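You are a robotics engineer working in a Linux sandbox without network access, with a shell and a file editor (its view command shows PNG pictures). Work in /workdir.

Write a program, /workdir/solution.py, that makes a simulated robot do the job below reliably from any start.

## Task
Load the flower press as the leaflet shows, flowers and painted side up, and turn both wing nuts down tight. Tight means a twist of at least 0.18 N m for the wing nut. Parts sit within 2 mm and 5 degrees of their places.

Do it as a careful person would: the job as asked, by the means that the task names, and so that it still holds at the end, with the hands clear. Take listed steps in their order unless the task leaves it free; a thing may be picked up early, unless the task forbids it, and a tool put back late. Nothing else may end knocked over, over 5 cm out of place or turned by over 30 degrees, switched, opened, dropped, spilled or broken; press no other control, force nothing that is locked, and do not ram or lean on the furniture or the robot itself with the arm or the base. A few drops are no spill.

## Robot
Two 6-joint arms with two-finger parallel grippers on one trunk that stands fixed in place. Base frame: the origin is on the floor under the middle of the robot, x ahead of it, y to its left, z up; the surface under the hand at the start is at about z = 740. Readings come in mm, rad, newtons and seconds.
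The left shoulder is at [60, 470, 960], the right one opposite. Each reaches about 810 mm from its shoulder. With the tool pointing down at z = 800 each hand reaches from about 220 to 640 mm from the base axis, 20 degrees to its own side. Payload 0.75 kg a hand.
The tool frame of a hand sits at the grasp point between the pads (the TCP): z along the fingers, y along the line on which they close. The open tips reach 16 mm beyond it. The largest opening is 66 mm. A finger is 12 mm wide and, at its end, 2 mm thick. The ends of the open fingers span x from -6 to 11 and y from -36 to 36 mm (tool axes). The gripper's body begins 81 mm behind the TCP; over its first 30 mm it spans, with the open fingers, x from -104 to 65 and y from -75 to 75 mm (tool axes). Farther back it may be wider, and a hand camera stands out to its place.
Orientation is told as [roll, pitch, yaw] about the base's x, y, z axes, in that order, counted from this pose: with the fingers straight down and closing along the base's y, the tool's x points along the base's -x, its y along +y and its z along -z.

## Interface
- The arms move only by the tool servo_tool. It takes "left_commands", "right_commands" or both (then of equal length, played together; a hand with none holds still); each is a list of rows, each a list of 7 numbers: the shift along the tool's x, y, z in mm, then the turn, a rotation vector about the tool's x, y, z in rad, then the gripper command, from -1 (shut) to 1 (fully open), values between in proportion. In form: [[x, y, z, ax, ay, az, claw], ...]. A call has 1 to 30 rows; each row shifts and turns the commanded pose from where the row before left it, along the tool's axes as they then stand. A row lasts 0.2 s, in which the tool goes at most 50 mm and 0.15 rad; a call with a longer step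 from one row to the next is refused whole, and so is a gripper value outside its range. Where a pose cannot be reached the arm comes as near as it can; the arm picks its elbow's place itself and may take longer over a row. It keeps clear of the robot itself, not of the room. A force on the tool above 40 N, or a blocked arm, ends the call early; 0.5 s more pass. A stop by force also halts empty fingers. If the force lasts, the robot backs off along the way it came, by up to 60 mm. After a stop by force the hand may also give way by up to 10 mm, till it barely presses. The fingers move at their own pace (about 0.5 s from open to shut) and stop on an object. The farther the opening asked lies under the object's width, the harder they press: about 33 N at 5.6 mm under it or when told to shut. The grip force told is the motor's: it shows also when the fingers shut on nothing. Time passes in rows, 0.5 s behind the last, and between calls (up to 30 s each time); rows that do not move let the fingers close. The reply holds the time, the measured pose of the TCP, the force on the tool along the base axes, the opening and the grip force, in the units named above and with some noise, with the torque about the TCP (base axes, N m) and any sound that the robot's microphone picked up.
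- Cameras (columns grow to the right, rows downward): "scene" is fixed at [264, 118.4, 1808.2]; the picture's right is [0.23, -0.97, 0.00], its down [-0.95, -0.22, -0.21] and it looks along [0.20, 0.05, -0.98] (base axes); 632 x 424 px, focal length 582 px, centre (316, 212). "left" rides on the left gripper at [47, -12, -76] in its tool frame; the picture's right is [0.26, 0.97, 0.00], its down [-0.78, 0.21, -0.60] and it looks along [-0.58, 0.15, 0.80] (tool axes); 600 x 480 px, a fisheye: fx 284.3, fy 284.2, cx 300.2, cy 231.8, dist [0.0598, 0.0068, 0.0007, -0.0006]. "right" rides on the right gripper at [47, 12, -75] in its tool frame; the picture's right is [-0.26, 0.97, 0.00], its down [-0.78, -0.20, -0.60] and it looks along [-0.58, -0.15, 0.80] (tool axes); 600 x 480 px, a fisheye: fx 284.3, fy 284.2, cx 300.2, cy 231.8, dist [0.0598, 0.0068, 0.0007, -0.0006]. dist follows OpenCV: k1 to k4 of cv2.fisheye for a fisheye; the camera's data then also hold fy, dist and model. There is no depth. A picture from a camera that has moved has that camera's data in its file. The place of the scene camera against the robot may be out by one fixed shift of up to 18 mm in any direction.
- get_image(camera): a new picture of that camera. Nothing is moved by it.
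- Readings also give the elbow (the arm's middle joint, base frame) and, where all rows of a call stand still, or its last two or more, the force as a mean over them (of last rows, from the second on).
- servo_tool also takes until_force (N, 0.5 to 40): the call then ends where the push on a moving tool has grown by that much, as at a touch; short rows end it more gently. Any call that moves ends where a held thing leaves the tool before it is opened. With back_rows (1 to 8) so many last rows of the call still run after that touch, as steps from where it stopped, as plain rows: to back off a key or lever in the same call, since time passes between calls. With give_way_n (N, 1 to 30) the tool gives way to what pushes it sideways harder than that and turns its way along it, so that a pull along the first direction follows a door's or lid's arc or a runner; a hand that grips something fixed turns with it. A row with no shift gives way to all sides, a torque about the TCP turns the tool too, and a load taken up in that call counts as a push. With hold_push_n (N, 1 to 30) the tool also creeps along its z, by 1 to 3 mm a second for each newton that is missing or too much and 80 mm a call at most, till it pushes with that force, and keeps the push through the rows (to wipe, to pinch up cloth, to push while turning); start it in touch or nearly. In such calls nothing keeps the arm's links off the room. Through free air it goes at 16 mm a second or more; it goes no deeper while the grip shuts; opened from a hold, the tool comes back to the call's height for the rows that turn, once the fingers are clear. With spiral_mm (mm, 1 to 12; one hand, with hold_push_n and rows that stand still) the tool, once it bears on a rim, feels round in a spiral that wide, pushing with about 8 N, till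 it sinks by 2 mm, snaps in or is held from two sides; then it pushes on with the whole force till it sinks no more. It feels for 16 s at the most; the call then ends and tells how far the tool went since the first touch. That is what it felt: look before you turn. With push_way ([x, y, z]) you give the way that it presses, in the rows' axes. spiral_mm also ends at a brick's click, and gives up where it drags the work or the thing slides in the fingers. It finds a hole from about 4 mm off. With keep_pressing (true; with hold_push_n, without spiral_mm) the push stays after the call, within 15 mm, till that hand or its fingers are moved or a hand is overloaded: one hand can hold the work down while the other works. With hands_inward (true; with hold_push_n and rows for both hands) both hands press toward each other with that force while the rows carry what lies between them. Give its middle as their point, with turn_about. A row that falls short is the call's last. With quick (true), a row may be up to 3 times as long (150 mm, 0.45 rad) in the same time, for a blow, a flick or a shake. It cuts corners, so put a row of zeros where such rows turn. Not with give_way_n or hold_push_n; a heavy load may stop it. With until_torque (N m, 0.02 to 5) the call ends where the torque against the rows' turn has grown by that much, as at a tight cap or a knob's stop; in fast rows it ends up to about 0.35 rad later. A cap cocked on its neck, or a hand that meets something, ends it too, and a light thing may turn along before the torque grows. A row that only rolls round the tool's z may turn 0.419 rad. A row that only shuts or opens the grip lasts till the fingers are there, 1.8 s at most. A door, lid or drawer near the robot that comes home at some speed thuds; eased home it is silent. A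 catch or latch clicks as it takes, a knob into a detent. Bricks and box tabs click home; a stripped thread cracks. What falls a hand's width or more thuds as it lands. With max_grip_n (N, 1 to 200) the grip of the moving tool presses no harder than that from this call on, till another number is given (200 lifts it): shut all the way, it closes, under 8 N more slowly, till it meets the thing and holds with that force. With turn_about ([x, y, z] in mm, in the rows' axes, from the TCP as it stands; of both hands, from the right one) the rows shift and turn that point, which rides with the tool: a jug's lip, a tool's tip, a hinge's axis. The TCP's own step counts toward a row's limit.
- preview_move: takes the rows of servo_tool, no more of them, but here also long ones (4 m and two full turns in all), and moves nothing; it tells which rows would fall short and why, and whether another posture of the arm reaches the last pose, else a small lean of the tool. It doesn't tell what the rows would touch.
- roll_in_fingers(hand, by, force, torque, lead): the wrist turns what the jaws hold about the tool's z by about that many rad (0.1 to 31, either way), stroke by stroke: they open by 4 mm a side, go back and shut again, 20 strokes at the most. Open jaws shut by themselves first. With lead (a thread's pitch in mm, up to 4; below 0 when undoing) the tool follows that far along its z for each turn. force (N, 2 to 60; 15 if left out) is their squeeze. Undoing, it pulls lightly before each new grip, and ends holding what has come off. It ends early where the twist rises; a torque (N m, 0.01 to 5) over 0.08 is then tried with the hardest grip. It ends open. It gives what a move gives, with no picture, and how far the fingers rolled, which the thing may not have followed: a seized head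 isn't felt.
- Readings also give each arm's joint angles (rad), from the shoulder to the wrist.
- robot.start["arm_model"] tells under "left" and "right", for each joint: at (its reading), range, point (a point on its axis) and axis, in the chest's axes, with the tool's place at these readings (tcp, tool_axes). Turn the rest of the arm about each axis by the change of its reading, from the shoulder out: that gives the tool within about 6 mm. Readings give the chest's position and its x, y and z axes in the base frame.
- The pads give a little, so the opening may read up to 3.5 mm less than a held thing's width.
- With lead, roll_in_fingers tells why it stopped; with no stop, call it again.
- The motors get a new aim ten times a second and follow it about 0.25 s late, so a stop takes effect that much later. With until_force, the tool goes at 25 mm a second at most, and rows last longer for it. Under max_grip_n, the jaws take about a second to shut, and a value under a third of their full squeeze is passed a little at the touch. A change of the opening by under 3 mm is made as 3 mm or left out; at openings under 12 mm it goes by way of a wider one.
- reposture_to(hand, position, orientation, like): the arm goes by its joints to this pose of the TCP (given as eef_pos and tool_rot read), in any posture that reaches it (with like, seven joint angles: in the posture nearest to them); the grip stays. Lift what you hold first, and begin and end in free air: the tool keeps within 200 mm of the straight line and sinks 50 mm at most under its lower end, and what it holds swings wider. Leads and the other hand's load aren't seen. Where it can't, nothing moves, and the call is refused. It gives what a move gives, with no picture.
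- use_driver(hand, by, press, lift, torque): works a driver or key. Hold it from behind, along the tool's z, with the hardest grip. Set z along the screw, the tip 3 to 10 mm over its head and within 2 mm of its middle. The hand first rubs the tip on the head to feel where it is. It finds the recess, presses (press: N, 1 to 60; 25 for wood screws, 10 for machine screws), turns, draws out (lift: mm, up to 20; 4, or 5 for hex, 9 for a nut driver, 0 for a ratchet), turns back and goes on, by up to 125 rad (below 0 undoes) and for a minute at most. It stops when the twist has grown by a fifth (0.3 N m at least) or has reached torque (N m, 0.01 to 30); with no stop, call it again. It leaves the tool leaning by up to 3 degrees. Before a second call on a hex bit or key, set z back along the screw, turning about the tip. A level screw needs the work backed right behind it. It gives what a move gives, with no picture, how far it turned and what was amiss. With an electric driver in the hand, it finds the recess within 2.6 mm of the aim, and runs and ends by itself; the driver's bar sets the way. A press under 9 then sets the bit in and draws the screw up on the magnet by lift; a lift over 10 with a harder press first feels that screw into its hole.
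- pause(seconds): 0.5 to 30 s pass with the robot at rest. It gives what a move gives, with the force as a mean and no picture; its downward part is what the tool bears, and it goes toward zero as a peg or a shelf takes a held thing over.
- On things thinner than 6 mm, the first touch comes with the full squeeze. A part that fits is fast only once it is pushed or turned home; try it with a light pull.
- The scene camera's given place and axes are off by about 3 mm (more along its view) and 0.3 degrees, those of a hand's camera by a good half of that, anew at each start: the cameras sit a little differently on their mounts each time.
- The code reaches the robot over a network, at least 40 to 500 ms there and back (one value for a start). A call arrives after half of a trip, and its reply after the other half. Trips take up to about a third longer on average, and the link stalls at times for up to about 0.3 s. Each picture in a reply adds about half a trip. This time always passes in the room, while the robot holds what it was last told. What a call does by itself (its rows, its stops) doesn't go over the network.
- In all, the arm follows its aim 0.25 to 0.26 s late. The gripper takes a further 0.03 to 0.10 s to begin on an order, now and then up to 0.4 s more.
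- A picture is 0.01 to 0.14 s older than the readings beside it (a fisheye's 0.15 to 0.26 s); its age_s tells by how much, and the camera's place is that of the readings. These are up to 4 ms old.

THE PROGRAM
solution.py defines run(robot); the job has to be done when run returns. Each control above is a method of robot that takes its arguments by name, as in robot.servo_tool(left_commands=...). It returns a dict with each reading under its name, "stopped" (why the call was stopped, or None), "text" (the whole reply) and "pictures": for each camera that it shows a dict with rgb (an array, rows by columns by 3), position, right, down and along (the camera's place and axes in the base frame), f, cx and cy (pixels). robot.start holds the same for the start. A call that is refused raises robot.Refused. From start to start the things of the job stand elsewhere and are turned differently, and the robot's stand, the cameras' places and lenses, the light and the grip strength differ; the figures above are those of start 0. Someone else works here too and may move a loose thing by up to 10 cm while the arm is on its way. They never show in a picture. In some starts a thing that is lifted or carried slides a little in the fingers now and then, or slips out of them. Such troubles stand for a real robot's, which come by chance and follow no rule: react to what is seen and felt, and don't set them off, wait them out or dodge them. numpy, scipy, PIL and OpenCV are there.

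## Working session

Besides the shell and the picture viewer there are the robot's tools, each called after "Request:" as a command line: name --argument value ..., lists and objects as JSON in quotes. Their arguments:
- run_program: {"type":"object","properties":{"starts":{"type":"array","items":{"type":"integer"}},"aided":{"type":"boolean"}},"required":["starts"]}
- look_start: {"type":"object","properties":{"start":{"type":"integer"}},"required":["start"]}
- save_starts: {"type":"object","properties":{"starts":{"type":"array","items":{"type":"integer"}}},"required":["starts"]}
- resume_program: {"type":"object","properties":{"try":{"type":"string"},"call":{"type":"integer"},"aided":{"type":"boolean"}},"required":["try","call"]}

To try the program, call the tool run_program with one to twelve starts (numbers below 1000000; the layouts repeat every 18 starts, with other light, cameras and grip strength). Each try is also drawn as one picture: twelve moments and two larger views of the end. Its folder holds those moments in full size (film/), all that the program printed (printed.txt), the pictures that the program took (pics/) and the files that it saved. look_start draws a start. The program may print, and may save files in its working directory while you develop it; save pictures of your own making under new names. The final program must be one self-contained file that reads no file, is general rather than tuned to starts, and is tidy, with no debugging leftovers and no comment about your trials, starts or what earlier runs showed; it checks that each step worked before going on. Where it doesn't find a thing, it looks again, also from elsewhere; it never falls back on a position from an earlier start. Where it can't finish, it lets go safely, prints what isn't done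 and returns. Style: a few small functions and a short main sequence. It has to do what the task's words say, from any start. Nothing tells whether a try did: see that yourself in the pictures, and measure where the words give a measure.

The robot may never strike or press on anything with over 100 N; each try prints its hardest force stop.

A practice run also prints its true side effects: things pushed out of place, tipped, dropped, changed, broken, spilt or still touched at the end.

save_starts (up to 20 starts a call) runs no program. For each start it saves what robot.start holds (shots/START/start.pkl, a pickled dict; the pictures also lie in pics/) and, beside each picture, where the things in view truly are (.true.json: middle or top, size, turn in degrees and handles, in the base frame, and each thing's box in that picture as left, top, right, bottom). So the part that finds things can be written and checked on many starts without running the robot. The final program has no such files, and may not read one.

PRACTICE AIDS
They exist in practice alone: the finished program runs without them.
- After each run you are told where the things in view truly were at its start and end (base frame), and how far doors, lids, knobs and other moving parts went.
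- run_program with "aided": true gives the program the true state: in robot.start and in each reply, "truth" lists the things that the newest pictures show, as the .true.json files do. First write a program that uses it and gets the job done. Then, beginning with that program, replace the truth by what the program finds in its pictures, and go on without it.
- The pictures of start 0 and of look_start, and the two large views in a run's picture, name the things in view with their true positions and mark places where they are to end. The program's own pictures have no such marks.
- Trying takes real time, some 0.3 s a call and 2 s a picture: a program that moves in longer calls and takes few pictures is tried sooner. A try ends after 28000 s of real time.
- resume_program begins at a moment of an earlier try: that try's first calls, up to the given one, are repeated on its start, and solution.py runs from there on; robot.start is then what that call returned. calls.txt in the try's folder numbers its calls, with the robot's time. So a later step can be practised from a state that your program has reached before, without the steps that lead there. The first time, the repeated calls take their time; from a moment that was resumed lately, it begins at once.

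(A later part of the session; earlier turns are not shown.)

```bash
cd /workdir && cat src/a_geom.py src/a0_const.py src/h_skills.py
```

```text
from collections import Counter
from contextlib import suppress
from itertools import product

import cv2
import numpy as np
from scipy.spatial.transform import Rotation

inv = np.linalg.inv
norm = np.linalg.norm


def frame(R=np.eye(3), p=(0, 0, 0)):
    M = np.eye(4)
    M[:3, :3], M[:3, 3] = R, p
    return M


def shift(x=0, y=0, z=0):
    return frame(p=(x, y, z))


def turn(axis, angle):
    c, s = np.cos(angle), np.sin(angle)
    i, j = {"x": (1, 2), "y": (2, 0), "z": (0, 1)}[axis]
    M = np.eye(4)
    M[i, i], M[i, j], M[j, i], M[j, j] = c, -s, s, c
    return M


def twist(v):
    return frame(cv2.Rodrigues(np.array(v[3:], float))[0], v[:3])


def untwist(M):
    R = M[:3, :3]
    sine = np.array([R[2, 1] - R[1, 2], R[0, 2] - R[2, 0], R[1, 0] - R[0, 1]]) / 2
    return np.concatenate([M[:3, 3], sine * np.arctan2(norm(sine), (np.trace(R) - 1) / 2) / (norm(sine) + 1e-18)])


def place(M, points):
    return np.asarray(points, float) @ M[:3, :3].T + M[:3, 3]


def flat(x, y, z, yaw):
    return shift(x, y, z) @ turn("z", yaw)


def heading(M):
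    return np.arctan2(M[1, 0], M[0, 0])


DOWN = turn("y", np.pi)
SHOULDER = {"left": np.array([60., 470, 960]), "right": np.array([60., -470, 960])}
UPPER, BEND, FORE, HAND = 305.82, 0.19547, 300., 199.75


def forward(side, q):
    """Pose of the TCP for the six joint angles."""
    return (shift(*SHOULDER[side]) @ turn("z", q[0]) @ turn("y", q[1] + BEND) @ shift(z=UPPER)
            @ turn("y", q[2] - BEND) @ shift(z=FORE) @ turn("z", q[3]) @ turn("y", q[4])
            @ turn("z", q[5]) @ shift(z=HAND))


def inverse(side, M):
    """Joint angles for a pose of the TCP; a pose out of reach gives a straight elbow."""
    w = M[:3, 3] - HAND * M[:3, 2] - SHOULDER[side]
    elbow = np.arccos(np.clip((w @ w - UPPER ** 2 - FORE ** 2) / (2 * UPPER * FORE), -1, 1))
    waist = np.arctan2(w[1], w[0])
    lean = np.arctan2(norm(w[:2]), w[2]) - np.arctan2(FORE * np.sin(elbow), UPPER + FORE * np.cos(elbow))
    W = (turn("z", waist) @ turn("y", lean + elbow)).T @ M
    return np.array([waist, lean - BEND, elbow + BEND, np.arctan2(W[1, 2], W[0, 2]),
                     np.arccos(np.clip(W[2, 2], -1, 1)), np.arctan2(W[2, 1], -W[2, 0])])
TABLE = 740.
BOLTS, BOLT_LENGTH = (-70, 70), 48
LOOSE = (20, 20, 20, .2, .2, .2)
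THICKNESS = {"pad": 4, "daisy": 3, "violet": 3, "fern": 3, "board": 12, "base": 14}
MOUNT = {side: frame(Rotation.from_euler("xyz", (-36.65, 0, 90 + 14.83 * s), degrees=True).as_matrix(), (47.1, 12.55 * s, -75.75))
         for side, s in (("left", -1), ("right", 1))}
FINGER = np.array([(7., 0, 16), (-2, 0, 16), (7, 4, 15), (-17, 0, -54), (20, 0, -60), (30, 28, -59), (-36, 41, -81)])
METAL = (.27, .14)
CONTRAST = np.array([(200, -200, 0), (65, 65, -130), (25, 25, 25)], np.float32)
WING = np.array([(5.7, 1.4), (11.3, 3.4), (17, 10.3), (16.3, 17.2), (11.6, 17.8), (8.9, 16.3), (5.3, 8.6)])
RESTING = {"pad": TABLE + 18, "daisy": TABLE + 17, "violet": TABLE + 17, "fern": TABLE + 17, "base": TABLE + 14}
BAND = np.array([3, 18, 6, 3.2, 4.5, 3.9]) * 1e-3
SOFTNESS = np.array([0, 1, .36, 1.12, .49, 1])
ERRORS = np.array([.02, .015, .015, .04, .03, .05] + [1.5] * 3 + [.004] * 3 + [2.5] * 3 + [.012] * 2)
TRUNK, CLEAR, CELL = 201., 850., 2.5
SHELL = np.array([(x * a, y * b, z) for x, y, z in ((14, 62, -60), (25, 25, -162)) for a in (1, -1) for b in (1, -1)] + [(-94, 0, -149), (56, 0, -80)])
PINCH = np.array([2.5, 0, 11])
LAYERS = ("pad", "daisy", "pad", "violet", "pad", "fern", "pad", "board")
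TIGHT, STROKES = .5, 12
RIDGE = TABLE + 16
STANCES = {"nut": [shift(z=z) @ turn("y", pitch) @ turn("z", roll) @ shift(z=-9) for z, pitch, roll in
                   ((9, 0, 0), (7, 1.57, 0), (7, 1.57, .34), (7, 1.57, -.34), (5.6, 2.08, 0))],
           "washer": [shift(z=z) @ turn("y", pitch) for z, pitch in ((2, 0), (6, 0), (16, 0), (4, .25), (10, .6), (12, .95))]}
STACK = sum(THICKNESS[kind] for kind in LAYERS)
FORCE = {"pad": 10, "daisy": 8, "violet": 8, "fern": 8, "board": 25, "base": 200, "washer": 200, "nut": 25}
FAIR = {"pad": .6, "daisy": .6, "violet": .6, "fern": .6, "board": .6, "base": .45, "washer": .42, "nut": .45}


# ---------------------------------------------------------------- handling things

DIP = np.eye(6)[1]


def refit(view, thing):
    """Measures a thing anew, near where it is thought to lie."""
    if thing.kind in THICKNESS:
        pose, _, matched = seek(view, [thing.pose], thing.outline, (10, 10, 3, .04, .04, .1), 8, radii=(10, 6, 3, 2, 2))
    else:
        rolls = (0, -.34, .34) if thing.kind == "nut" else (0,)
        pose, _, matched = seek(view, [thing.pose @ turn("z", roll) for roll in rolls], thing.outline, (3, 3, .5, .02, .02, .1), 6)
    note("refit", thing.kind, untwist(inv(thing.pose) @ pose) * (1, 1, 1, 1e3, 1e3, 1e3), round(matched, 2))
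    record("fit", thing.stack or thing.kind, pose)
    if matched < FAIR[thing.kind]:
        raise Trouble(f"the {thing.kind} is not where it was")
    thing.pose = unrolled(pose) if thing.kind == "nut" else pose


def in_hand(arm):
    """Measures how the load sits in the fingers, in which it may have tipped; tells whether it was seen well."""
    view, load, pinch = arm.look(), arm.load, arm.pose() @ shift(*PINCH)
    tilts = np.arange(-4, 5) * (.15 if load.kind == "nut" else .03) if load.kind != "washer" else (0,)
    guesses = [pinch @ turn("y", tilt) @ shift(*-PINCH) @ arm.held @ turn("z", roll)
               for tilt in tilts for roll in ((0, -.3, .3) if load.kind == "nut" else (0,))]
    if load.kind in THICKNESS:
        pose, _, matched = seek(view, guesses, load.outline, (2, 2, 2, .15, .15, .05), 5, pinch, radii=(8, 5, 3, 2, 2))
    else:
        pose, _, matched = seek(view, guesses, load.outline, (2, 1, .4, .02, .1, .02), 4, pinch)
        record("fit", load.kind, pose)
        pose = pose @ turn("z", -heading(inv(arm.pose() @ arm.held) @ pose))
    note("in hand", load.kind, untwist(inv(pinch) @ pose @ inv(arm.held) @ shift(*PINCH)) * (1, 1, 1, 1e3, 1e3, 1e3), round(matched, 2), arm.read("width"), (inv(arm.pose()) @ pose)[:3, 3])
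    load.kind in THICKNESS and record("fit", load.kind, pose)
    if not arm.holds() or load.kind in THICKNESS and matched < FAIR[load.kind]:
        raise Trouble(f"the {load.kind} is not in the fingers")
    if matched > FAIR[load.kind]:
        arm.held = inv(arm.pose()) @ pose
    return matched > FAIR[load.kind]


def take(job, arm, thing, grasp):
    """Shuts the fingers on a thing, measuring it on the way; for a low thing their tips rest on the table."""
    job.use(arm).grip(grasp.opening)
    travel(arm, aloft(arm, thing.pose @ grasp.pose @ shift(z=-55), 0))
    for back, within in ((18, 3), (0, 1.2)):
        refit(arm.look(), thing)
        if arm.settle(thing.pose @ grasp.pose @ shift(z=-back), within, straight=True, pace=.4):
            raise Trouble(f"the hand was stopped on its way to the {thing.kind}")
    if thing.kind in STANCES and place(thing.pose @ grasp.pose, grasp.fingers)[:, 2].min() < TABLE + 3:
        arm.move(shift(z=-3) @ thing.pose @ grasp.pose, straight=True, pace=.1, touching=True)
    arm.held = inv(arm.pose()) @ thing.pose
    note("at grasp", untwist(inv(thing.pose @ grasp.pose) @ arm.pose()) * (1, 1, 1, 1e3, 1e3, 1e3))
    arm.grip(0, FORCE[thing.kind])
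    arm.grasp = grasp
    if not grasp.fits(arm.read("width")):
        note("width", arm.read("width"))
        raise Trouble(f"the fingers missed the {thing.kind}")


def pick(job, arm, thing, grasp):
    take(job, arm, thing, grasp)
    arm.load = thing
    if rise(arm, arm.pose()[2, 3] + 30):
        raise Trouble(f"the {thing.kind} did not come up")
    in_hand(arm)


def release(arm):
    """Opens the fingers and draws them back."""
    arm.grip(arm.grasp.opening)
    arm.load = None
    arm.move(aloft(arm, arm.pose() @ shift(z=-50), 0), straight=True, pace=.5)


def set_down(arm, goal):
    thing = arm.load
    travel(arm, shift(z=25) @ goal @ inv(arm.held))
    in_hand(arm)
    arm.settle(shift(z=5) @ goal @ inv(arm.held), 2, straight=True, pace=.4)
    arm.move(shift(z=-.5) @ goal @ inv(arm.held), straight=True, pace=.15, touching=True)
    note("set down", untwist(inv(goal) @ arm.pose() @ arm.held) * (1, 1, 1, 1e3, 1e3, 1e3))
    release(arm)
    thing.pose = goal


def carry(job, arm, thing, grasp, goal):
    """Moves a thing to another place on the table, and gives a view of it there."""
    pick(job, arm, thing, grasp)
    job.table.bare |= job.table.heights([], [thing]) <= TABLE
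    set_down(arm, goal)
    return look_at(job, arm, (*goal[:2, 3], TABLE + 10), 90 if thing.kind == "nut" else 130)


def move_nut(job, arm, nut, grasp, goal):
    found = find_small(carry(job, arm, nut, grasp, goal), goal[:3, 3])
    note("small", goal[:3, 3], goal[2, 2].round(2), found and (found.kind, round(found.matched, 2), found.pose[:3, 3], found.pose[2, 2].round(2)))
    found and record("fit", found.kind, found.pose)
    if not found or found.kind != "nut":
        raise Trouble("the wing nut is not where it was put")
    nut.pose = found.pose


def measure_press(job, view, bolts=()):
    """Measures the press by its outline, and then more finely by some of its bolts."""
    guesses = [job.press.pose @ turn("z", yaw) for yaw in (0, -.02, .02, -.05, .05)]
    pose, _, matched = seek(view, guesses, job.press.outline, (5, 5, 1.5, .003, .003, .05), 9, radii=(5, 3, 2, 2))
    note("press", untwist(inv(job.press.pose) @ pose) * (1, 1, 1, 1e3, 1e3, 1e3), round(matched, 2))
    if matched < .42:
        record("fit", job.stack(), pose)
        raise Trouble("the press is not where it was")
    if bolts:
        guesses = [pose @ turn("z", yaw) for yaw in np.arange(-2, 3) * .006 * (len(bolts) - 1)]
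        slack = (.5, .5, .1, .001, .001, .007 * len(bolts) - .006)
        pose = seek(view, guesses, bolts_outline(job.stack(), bolts), slack, 3.5, judge=outer_edge, tries=1)[0]
        note("bolts", untwist(inv(guesses[2]) @ pose) * (1, 1, 1, 1e3, 1e3, 1e3))
    record("fit", job.stack(), pose)
    job.press.pose = standing(pose)
    return pose


def look_at_press(job, arm):
    return measure_press(job, look_at(job, arm, job.press.pose[:3, 3] + (0, 0, job.stack())))


def line_up(arm, goal, holes):
    """Stops just above a pose, such that a dip of the shoulder alone takes the holes to their places."""
    targets = place(goal, holes)

    def miss(q):
        a, b = (place(arm.tool(q + dip * DIP), holes) for dip in (0, .01))
        return (a + (b - a) * (targets - a)[:, 2:] / (b - a)[:, 2:] - targets)[:, :2].ravel()

    arm.settle(arm.tool(arm.solve(goal) - .01 * DIP), 1.5, pace=.3)
    for attempt in range(20):
        q = arm.joints()
        error = miss(q)
        if abs(error).max() < .25 + .025 * attempt:
            break
        slopes = np.stack([miss(q + 1e-4 * e) - error for e in np.eye(6)[3:]], 1) / 1e-4
        q[3:] -= np.linalg.lstsq(slopes, error, rcond=.05)[0]
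        arm.move(arm.tool(q))
    note("lined up", attempt, error, (place(arm.pose(), holes) - targets)[:, 2])


def thread_on(arm, goal, holes):
    """Lowers the load's holes over the bolts' tips, which they meet at goal; tells whether they went on."""
    line_up(arm, goal @ inv(arm.held), place(arm.held, holes))
    q, level = arm.joints(), arm.solve(goal @ inv(arm.held))[1]
    for dip in (.015, .026, .036):
        q[1] = level + dip
        arm.move(arm.tool(q), pace=.04, touching=True)
        in_hand(arm)
        sunk = (place(goal, holes) - place(arm.pose() @ arm.held, holes))[:, 2]
        note("SUNK", arm.load.kind, sunk, dip, arm.read("contact_force"))
        if sunk.min() > (1 if arm.load.kind == "nut" else 2.5):
            return True
    return False


def fit_on(job, arm, thing, grasp, goal, bolts):
    """Fetches a part and threads it on bolts, which the empty hand first measures from where it will bring the part."""
    depth = THICKNESS.get(thing.kind, 2 * (thing.kind == "washer"))
    on_tips = inv(job.press.pose) @ goal
    on_tips[2, 3] = BOLT_LENGTH - .5 + depth
    job.use(arm).grip(66)
    if len(bolts) == 1:
        look_at_press(job, arm)
    travel(arm, shift(z=6) @ job.press.pose @ on_tips @ grasp.pose)
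    goal = measure_press(job, arm.look(), bolts) @ on_tips
    pick(job, arm, thing, grasp)
    travel(arm, shift(z=12) @ goal @ inv(arm.held))
    if not in_hand(arm) or not thread_on(arm, goal, [(bolt - np.mean(bolts), 0, -depth) for bolt in bolts]):
        raise Trouble(f"the {thing.kind} did not go onto the press")


def slide_down(job, arm, top):
    """Lowers the load along the bolts until its top is at a height above the base, and lets it go."""
    depth = (arm.pose() @ arm.held)[2, 3] - RESTING["base"] - top
    arm.move(shift(z=-depth) @ arm.pose(), straight=True, pace=.2, touching=True)
    if arm.load.kind in THICKNESS and arm.holds():
        in_hand(arm)
    job.things.remove(arm.load)
    release(arm)


def washer_shows(job, view, bolt):
    """How well a view shows a washer that lies flat around a bolt."""
    seat = measure_press(job, view) @ shift(bolt, 0, STACK + 2)
    pose, _, matched = seek(view, [seat], lambda eye: washer_outline(eye)[:40], (1, 1, .5, .01, .01, .01), 4)
    note("seated", (inv(seat) @ pose)[:3, 3], round(matched, 2), round(metal_share(view, "washer", pose), 2))
    record("fit", "washer", pose)
    return matched * metal_share(view, "washer", pose)


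def tamp(arm, over):
    """Pushes a washer that hangs on its bolt down with the fingertips; over is a pose of the hand with the bolt between them."""
    goal = shift(z=RESTING["base"] + STACK + 6 - place(over, PINCH)[2]) @ over
    arm.grip(11)
    arm.settle(shift(z=22) @ goal, straight=True, pace=.4)
    arm.move(goal, straight=True, pace=.15, touching=True)
    release(arm)


def nut_on_bolt(job, arm, bolt):
    """Measures a wing nut that sits on its bolt."""
    view = arm.look()
    seat = measure_press(job, view) @ shift(bolt, 0, STACK + 1 + max(STROKES - job.strokes[bolt], 0) / 2)
    pose, _, matched = seek(view, [seat @ turn("z", yaw) for yaw in np.arange(0, np.pi, .1)], nut_outline, (1, 1, 1, .01, .01, .1), 4)
    note("nut", (inv(seat) @ pose)[:3, 3].round(1), "in tool", (inv(arm.pose()) @ pose)[:3, 3].round(1), round(heading(pose), 2), round(matched, 2), truth(arm))
    record("fit", "nut", pose)
    if matched < .3:
        raise Trouble("the wing nut is not on its bolt")
    return pose


def steady(job, arm):
    """Holds the painted board by its end."""
    look_at_press(job, arm)
    goal = must(end_hold(arm, job.press.pose), "hold of the press")
    arm.grip(66)
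    travel(arm, goal @ shift(z=-25))
    if arm.settle(goal, 1.5, straight=True, pace=.4) or abs(arm.grip(0, FORCE["board"]) - 54) > 3:
        raise Trouble("the fingers missed the board")
    arm.send([arm.aim + .015 * DIP] * 2)


def stroke(arm, step):
    """Pushes the wings round with the fingers' edges; tells whether the twist rose to that of a tight nut."""
    arm.grip(20)
    aim, careful, tight = arm.aim + .008 * DIP, 0, False
    while not tight and arm.aim[5] < (2.5 if careful > 0 else 2.1):
        stopped = arm.roll(aim, arm.aim[5] + .03 if careful > 0 else min(arm.aim[5] + 15 * step, 2.2), step, until_torque=.17)
        torque = arm.read("torque")[2]
        (stopped or torque > .25) and status(arm, "roll")
        careful = 6 if stopped or torque > .3 else careful - 1
        tight = torque > TIGHT
    arm.roll(aim, arm.joints()[5] - .3, .1)
    arm.grip(48)
    arm.roll(aim - .008 * DIP, -1.7, .4)
    return tight
```

```bash
cd /workdir && cat src/i_steps.py src/j_main.py src/e_arm.py exp/dbg.py
```

```text
# ---------------------------------------------------------------- the steps of the job

def stand_nuts(job):
    """Stands the wing nuts that can be reached on their hubs, out of the press's way; a far one is first drawn nearer."""
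    for nut in [nut for nut in job.all("nut") for _ in range(4)]:
        if nut.pose[2, 2] < .7 or Thing("base", job.site).covers(nut.pose[:3, 3], 15):
            chosen = (plan(job, [nut], lambda nut: nut_places(job, nut, True, job.arms))
                      or plan(job, [nut], lambda nut: nut_places(job, nut, False, job.arms)))
            if chosen:
                move_nut(job, *chosen)


def clear_site(job):
    """Chooses where the press is to be loaded, and gets the wing nuts ready beside it."""
    job.site = must(next(iter(work_places(job, [*job.all("nut"), job.press])), None), "the base to a bare place")[1]
    stand_nuts(job)


def bring_base(job):
    """Carries the base by a bolt, in two goes if need be, to where both hands reach it well, and calibrates both arms on it."""
    base, places = job.press, work_places(job, [job.press])
    for _ in range(2):
        goals = [(cost + (1 - flip * pose[:3, 0] @ base.pose[:3, 0]) / 2, pose @ turn("z", np.arccos(flip)))
                 for cost, pose in places for flip in (1, -1)]
        arm, _, grasp, goal = must(plan(job, [base], lambda base: goals), "the base")
        measure_press(job, carry(job, arm, base, grasp, goal))
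        job.site = standing(goal)
        if any(np.allclose(pose, job.site) for cost, pose in places if cost < places[0][0] + .6):
            break
    for arm in sorted(job.arms, key=lambda other: other is not arm):
        arm.sightings = [sighting for sighting in arm.sightings if sighting[0] != "base"]
        study(arm, look_at(job, arm, base.pose[:3, 3], 130))
    calibrate(job.arms)


def slide_back(job):
    """Slides the press back to its place, if it has been dragged or moved to where a hand cannot work on it."""
    if norm((job.press.pose - job.site)[:2, 3]) > 25 or len(job.strokes) == 2 and not workable(job, shift(-1) @ job.press.pose):
        arm, press, grasp, goal = must(plan(job, [job.press], lambda press: [(0, job.site)]), "the press")
        take(job, arm, press, grasp)
        arm.settle(goal @ inv(arm.held), 2, straight=True, pace=.3)
        press.pose = standing(arm.pose() @ arm.held)
        release(arm)
        look_at_press(job, arm)


def add_layer(job, kind):
    top = job.stack() + THICKNESS[kind] + (2 if kind == "board" else 5)
    goals = [(0, job.press.pose @ flat(0, 0, top, flip)) for flip in (0, np.pi)]
    arm, *chosen = must(plan(job, job.all(kind), lambda plate: goals), f"the {kind}")
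    fit_on(job, arm, *chosen, BOLTS)
    slide_down(job, arm, top)
    job.layers.append(kind)
    job.press.stack = job.stack()
    measure_press(job, arm.look())


def add_washer(job, bolt):
    if job.mishaps and washer_shows(job, look_at(job, sides(job, bolt)[0], place(job.press.pose, (bolt, 0, STACK))), bolt) > .65:
        return job.washers.append(bolt)
    goals = [(0, job.press.pose @ flat(bolt, 0, STACK + 7, yaw)) for yaw in np.radians(np.arange(0, 360, 15))]
    arm, *chosen = must(plan(job, job.all("washer"), lambda washer: goals), "a washer")
    fit_on(job, arm, *chosen, [bolt])
    over = arm.pose()
    slide_down(job, arm, STACK + 7)
    for least in (.7, .65, .5):
        if washer_shows(job, arm.look(), bolt) > least:
            return job.washers.append(bolt)
        tamp(arm, over)
    raise Trouble("the washer does not lie around its bolt")


def sides(job, bolt):
    """The arm on a bolt's side, and the other one."""
    return job.arms[::np.sign(bolt)]


def nut_to_bolt(job, bolt):
    """A plan to bring a standing wing nut to a bolt with the hand upright."""
    holds = [Grasp((PINCH[0] * side, 0, 12), 33, 0, 90 + 90 * side) for side in (1, -1)]
    goals = [(0, job.press.pose @ flat(bolt, 0, BOLT_LENGTH, yaw)) for yaw in np.radians(np.arange(0, 360, 30))]
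    return plan(job, [nut for nut in job.all("nut") if nut.pose[2, 2] > .7], lambda nut: goals, lambda nut: holds)


def start_nut(job, bolt):
    """Sets a wing nut on a bolt and turns it on, held by its wings' tips and pressed down."""
    stand_nuts(job)
    if not nut_to_bolt(job, bolt):
        move_nut(job, *must(plan(job, job.all("nut"), lambda nut: nut_places(job, nut, True, sides(job, bolt)[:1])), "a wing nut"))
    arm, nut, grasp, goal = must(nut_to_bolt(job, bolt), "a wing nut")
    fit_on(job, arm, nut, grasp, goal @ turn("z", arm.solve(goal @ grasp.pose)[5] + 2.4), [bolt])
    q = arm.joints()
    arm.roll(q + sag(q) + .025 * DIP, 2.5, .1)
    status(arm, "started")
    arm.send([arm.joints() + sag(arm.joints())] * 2)
    in_hand(arm)
    foot = (inv(measure_press(job, arm.look())) @ arm.pose() @ arm.held)[:3, 3]
    note("FOOT", foot, truth(arm))
    if norm(foot[:2] - (bolt, 0)) > 5.5:
        arm.roll(arm.aim, -2.7, .1)
        raise Trouble("the wing nut missed its bolt")
    release(arm)
    job.things.remove(nut)
    job.strokes[bolt] = 0
    nut_on_bolt(job, arm, bolt)


def tighten(job, bolt):
    """Turns a wing nut down with the hand on its side, while the other hand keeps the press from turning along."""
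    arm, other = sides(job, bolt)
    steady(job, other)
    job.busy = [arm, other]
    seat = place(job.press.pose, (bolt, 0, STACK + 2))
    arm.grip(48)
    travel(arm, hand(*seat + (0, 0, 50), bearing(arm, seat) + 1.7))
    for _ in range(STROKES + 8):
        nut, left = nut_on_bolt(job, arm, bolt), STROKES - job.strokes[bolt]
        across = (hand(*nut[:2, 3], seat[2] + 20 + max(left / 2 - 3, 0), heading(nut) + quarter) for quarter in (-np.pi / 2, np.pi / 2))
        if arm.settle(min(across, key=lambda pose: abs(arm.solve(pose)[5] + 1.1)), 1.5, straight=True, pace=.6):
            raise Trouble("the hand was stopped on its way to the wing nut")
        job.strokes[bolt] += 1
        if stroke(arm, .14 if left > 3 else .04):
            note("TIGHT after", job.strokes[bolt])
            if left > 4:
                raise Trouble("the wing nut stuck before it was down")
            job.tight.append(bolt)
            return let_go(job)
    raise Trouble("the wing nut did not come tight")


def let_go(job):
    """Puts back what a hand still holds, and lifts the hands clear."""
    for arm in job.busy:
        with suppress(Trouble):
            if arm.holds():
                set_down(arm, arm.load.pose)
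        arm.load = None
        arm.grip(min(arm.read("width") + 12, 66))
        rise(arm)


def steps_left(job):
    """The leaflet's steps that are still to do, in their order: words, function and argument."""
    return ([(f"lay on the {kind}", add_layer, kind) for kind in LAYERS[len(job.layers):]]
            + [(words, step, bolt) for words, step, done in (("put on a washer", add_washer, job.washers),
                                                             ("start a wing nut", start_nut, job.strokes),
                                                             ("tighten a wing nut", tighten, job.tight))
               for bolt in BOLTS if bolt not in done])


def next_step(job):
    for _, step, argument in steps_left(job)[:1]:
        note("STEP", step.__name__, argument, "t", job.rig.reply["time"], "call", job.rig.calls)
        slide_back(job)
        step(job, argument)


def attempt(job, step):
    """Does a step; where it goes wrong, frees the hands, looks over the table anew and tries again."""
    for job.mishaps in range(6):
        step is next_step or note("STEP", step.__name__, "- t", job.rig.reply["time"], "call", job.rig.calls)
        save(job)
        try:
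            if job.mishaps and step is not survey:
                take_stock(job)
            step(job)
            return True
        except (Trouble, job.rig.robot.Refused) as why:
            note("TROUBLE", why)
            print(f"Trouble: {why}.")
            let_go(job)
    return False


def main(robot):
    job = Job(robot)
    if all(attempt(job, step) for step in (survey, clear_site, bring_base)):
        while steps_left(job) and attempt(job, next_step):
            pass
    job.use(None)
    left = [words for words, _, _ in steps_left(job)]
    note("END", job.rig.reply["time"], left)
    print("Not done: " + "; ".join(left) + "." if left else "The press is loaded and both wing nuts are tight.")


# ---------------------------------------------------------------- the arms

class Trouble(Exception):
    """A step did not work."""


def must(chosen, what):
    if chosen is None:
        raise Trouble(f"found no way to take {what}")
    return chosen


def sag(q):
    """How far each soft joint's aim has to lead it to bear the arm's weight."""
    def energy(q):
        return 9.4 * forward("left", q)[2, 2] + 13.3 * np.cos(q[1] + q[2]) + 18.3 * np.cos(q[1] + BEND)
    return SOFTNESS * [energy(q + 1e-3 * e) - energy(q) for e in np.eye(6)]


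class Rig:
    """The robot and its newest readings."""

    def __init__(self, robot):
        self.robot, self.reply = robot, robot.start

    def call(self, control, **arguments):
        self.reply = getattr(self.robot, control)(**arguments)
        return self.reply["stopped"]


class Arm:
    """One arm, steered by its joints. Poses are true ones: the readings plus the offsets found by calibrate."""

    def __init__(self, rig, side):
        self.rig, self.side, self.sign = rig, side, 1 if side == "left" else -1
        self.sightings, self.claw = [], 1.
        self.load = self.grasp = self.held = None
        self.band = BAND
        self.adjust(0 * ERRORS)
        self.aim = self.joints() + sag(self.joints())

    def read(self, name):
        return self.rig.reply[f"{self.side}_{name}"]

    def joints(self):
        return inverse(self.side, frame(Rotation.from_euler("xyz", self.read("tool_rot")).as_matrix(), self.read("eef_pos")) @ DOWN)

    def adjust(self, errors):
        """Sets the errors of the joints' zeros, of the camera's mount and of the arm's own mount."""
        self.errors = errors
        self.offsets, camera, stand = np.split(errors * ERRORS, [6, 12])
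        self.mount = MOUNT[self.side] @ twist(camera)
        self.stand = shift(*SHOULDER[self.side]) @ twist([*stand, 0]) @ shift(*-SHOULDER[self.side])

    def tool(self, joints):
        return self.stand @ forward(self.side, joints + self.offsets)

    def solve(self, pose):
        return inverse(self.side, inv(self.stand) @ pose) - self.offsets

    def pose(self):
        return self.tool(self.joints())

    def reaches(self, pose, elbow=.33):
        """Whether a pose lies within the joints' ranges and clear of the robot's body."""
        q = self.solve(pose)
        x, _, z = place(forward(self.side, q), SHELL).T
        return (q[1] < 1.19 and q[2] > BEND + elbow and abs(q[3]) < 2.8 and .2 < q[4] < 2.1 and abs(q[5]) < 2.9
                and np.min(x + .5 * np.maximum(z - 806, 0)) > TRUNK)

    def send(self, aims, **options):
        """Plays joint aims, one per row; tells why it was stopped, if it was."""
        poses = [forward(self.side, q) for q in [self.aim, *aims]]
        rows = [[*untwist(inv(a) @ b).tolist(), self.claw] for a, b in zip(poses, poses[1:])]
        for first in range(0, len(rows), 30):
            stopped = self.rig.call("servo_tool", **{self.side + "_commands": rows[first:first + 30]}, **options)
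            if stopped or "out of reach" in self.rig.reply["text"]:
                note("stopped", self.side, stopped, [t for t in self.rig.reply["text"].split("\n") if "out of reach" in t])
                self.aim = self.joints()
                return stopped or "out of reach"
        self.aim = aims[-1]

    def move(self, goal, straight=False, pace=1., touching=False, **options):
        """Goes to a pose, leading every joint by its friction and its sag."""
        start, end = self.joints(), self.solve(goal)
        here = self.pose()
        spin = untwist(inv(here) @ goal) * (0, 0, 0, 1, 1, 1)

        def between(t):
            if straight:
                return self.solve(shift(*t * (goal - here)[:3, 3]) @ here @ twist(t * spin))
            return start + t * (end - start)

        poses = [forward(self.side, between(t)) for t in np.linspace(0, 1, 9)]
        steps = np.array([untwist(inv(a) @ b) for a, b in zip(poses, poses[1:])])
        count = int(8 * max(norm(steps[:, :3], axis=1).max() / 32, norm(steps[:, 3:], axis=1).max() / .1) / pace) + 1
        way = [between(t) for t in np.linspace(0, 1, count + 1)]
        senses = np.clip(np.diff(way, axis=0) * count / .003, -1, 1)
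        leads = [self.band * sense + sag(q) for sense, q in zip(senses, way[1:])]
        aims = [start + leads[0]] + [q + lead for q, lead in zip(way[1:], leads)]
        first = int(np.abs(aims[0] - self.aim).max() / .045) + 1
        aims = [self.aim + (aims[0] - self.aim) * k / first for k in range(1, first)] + aims
        stopped = self.send(aims + [aims[-1]] * 2 + [end + sag(end)], **options)
        if not stopped and not touching:
            error = np.clip(self.joints() - end, -.03, .03)
            self.aim = self.aim + .3 * error
            self.band = np.clip(self.band - .25 * error * np.trunc(senses[-1]), .5 * BAND, 2 * BAND)
        record("move", self.side, start, end, self.joints(), self.band, touching, self.read("contact_force"))
        return stopped

    def settle(self, goal, within=1.5, **options):
        """Goes to a pose and corrects until the tool is within so many mm of it."""
        for _ in range(5):
            stopped = self.move(goal, **options)
            if stopped or norm(untwist(inv(goal) @ self.pose()) * (1, 1, 1, 60, 60, 60)) < within:
                return stopped

    def roll(self, aim, end, step, **options):
        """Rolls the last joint alone to an angle, in steps of that size, while the others keep to an aim."""
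        angles = np.linspace(self.aim[5], end, int(abs(end - self.aim[5]) / step) + 2)
        return self.send([np.r_[aim[:5], angle] for angle in angles], **options)

    def grip(self, opening, force=200):
        """Sets the fingers and gives their opening."""
        self.claw = opening / 33 - 1
        self.send([self.aim] * (6 if opening == 0 else 3), max_grip_n=force)
        return self.read("width")

    def holds(self):
        return self.load and self.grasp.fits(self.read("width"))

    def look(self):
        picture = self.rig.robot.get_image(camera=self.side)["pictures"][self.side]
        view = self.posed(View(picture, self.mount, self.joints(), self.read("width")))
        record("pic", self.side, "", picture, view.joints, self.read("width"), view.pose, self.mount)
        return view

    def posed(self, view):
        view.pose = self.tool(view.joints) @ self.mount
        return view

    def remember(self, view, plate):
        """Keeps the sight of a level plate for calibrate."""
        if plate.kind in RESTING:
            sight = inv(view.pose) @ plate.pose
            floor = [.15 + norm(sight[:3, 3]) / 1500] * 3 + [.001] * 3
            spread = inv(plate.information + np.diag(1 / np.square(LOOSE))) + np.diag(np.square(floor))
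            self.sightings.append((plate.kind, view.joints, sight, np.linalg.cholesky(inv(spread)).T))


def calibrate(arms):
    """Finds the arms' errors with which all sights of the level plates agree."""
    plates, sights, n = [], [], len(ERRORS)
    for number, arm in enumerate(arms):
        for kind, q, sight, weight in arm.sightings:
            M = arm.tool(q) @ arm.mount @ sight
            same = [i for i, (k, x, y, _) in enumerate(plates) if k == kind and norm(M[:2, 3] - (x, y)) < 40]
            if not same:
                plates.append((kind, *M[:2, 3], heading(M)))
            owner = same[0] if same else len(plates) - 1
            columns = np.r_[n * number + np.arange(n), n * len(arms) + 3 * owner + np.arange(3)]
            sights.append((columns, (arm, plates[owner], q, sight, weight)))

    def miss(x, arm, plate, q, sight, weight):
        arm.adjust(x[:n])
        seen = arm.tool(q) @ arm.mount @ sight
        px, py, yaw = plate[1:] + x[n:] * (30, 30, .2)
        yaw += np.pi * np.round((heading(seen) - yaw) / np.pi)
        return weight @ untwist(inv(seen) @ flat(px, py, RESTING[plate[0]], yaw))

    x = np.concatenate([arm.errors for arm in arms] + [np.zeros(3 * len(plates))])
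    for tolerance in (100, 30, 10, 5, 3, 3, 3):
        normal, pull = np.eye(len(x)), x.copy()
        for columns, sight in sights:
            r = miss(x[columns], *sight)
            slopes = np.stack([miss(x[columns] + 1e-4 * e, *sight) - r for e in np.eye(n + 3)], 1) / 1e-4
            trust = 1 / (1 + r @ r / tolerance ** 2)
            normal[np.ix_(columns, columns)] += trust * slopes.T @ slopes
            pull[columns] += trust * slopes.T @ r
        x -= np.linalg.solve(normal, pull)
    note("calibrated", len(sights), len(plates), x[:n * len(arms)].round(1), np.percentile([norm(miss(x[c], *s)) for c, s in sights], [50, 80, 100]))
    for number, arm in enumerate(arms):
        arm.adjust(x[n * number:n * number + n])


import pickle
def record(*a):
    if a[0] == "pic": a = a[:3] + ({**a[3], "rgb": cv2.imencode(".png", a[3]["rgb"])[1]},) + a[4:]
    with open("log.pks", "ab") as f: pickle.dump(a, f)
def note(*a):
    record("note", " ".join(map(str, a)))
    with open("notes.txt", "a") as f: print(*a, file=f)
def save(job):
    state = dict(things=[(t.kind, t.pose) for t in job.things], tight=list(job.tight), washers=list(job.washers), strokes=dict(job.strokes), bare=job.table.bare, layers=list(job.layers),
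                 site=getattr(job, "site", None), busy=[a.side for a in job.busy], arms=[(a.errors, a.aim, a.claw, a.sightings) for a in job.arms])
    pickle.dump(state, open(f"state_{job.arms[0].rig.calls}.pkl", "wb"))
def restore(job, path):
    state = pickle.load(open(path, "rb"))
    job.things = [Thing(*t) for t in state["things"]]
    job.washers, job.strokes = state.get("washers", []), state.get("strokes", {})
    job.table.bare, job.layers, job.site = state["bare"], state["layers"], state["site"]
    job.tight = state.get("tight", [])
    for t in job.all("base"): t.stack, t.pose = job.stack(), standing(t.pose)
    job.busy = [a for a in job.arms if a.side in state["busy"]]
    for a, (errors, aim, claw, sightings) in zip(job.arms, state["arms"]):
        a.adjust(errors); a.aim, a.claw, a.sightings = aim, claw, sightings
class Counting:
    def __init__(self, robot, rig): self.robot, self.rig, self.start = robot, rig, robot.start
    def __getattr__(self, name):
        if name == "Refused": return self.robot.Refused
        def call(**arguments):
            self.rig.calls += 1
            reply = getattr(self.robot, name)(**arguments)
            if name == "get_image": record("truth", reply.get("truth"), self.rig.calls, reply.get("time"))
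            return reply
        return call
_init = Rig.__init__
def _counting(self, robot): self.calls = 0; _init(self, Counting(robot, self))
Rig.__init__ = _counting
np.set_printoptions(precision=2, suppress=True, linewidth=200)
def run(robot):
    import traceback
    try: body(robot)
    except Exception: note(traceback.format_exc()); print("EXCEPTION, see notes")
def status(arm, tag):
    r = arm.rig.reply
    lag = (arm.aim - arm.joints() - sag(arm.joints())) * 1e3
    note("  ", tag, "t", r["time"], "lag", lag[[1, 5]].round(), "q5", arm.joints()[5].round(2), "Tz", arm.read("torque")[2], "w", arm.read("width"), arm.read("grip_force"),
         (r["stopped"] or "")[:70], [t for t in r["text"].split("\n") if not t.startswith(("time", "left", "right", "chest", "stopped"))] or "")
def truth(arm):
    return [(t["centre"], t["yaw"]) for t in arm.rig.reply.get("truth", []) if "nut" in t["name"] and t["centre"][2] > 780 or "base" in t["name"]]
```

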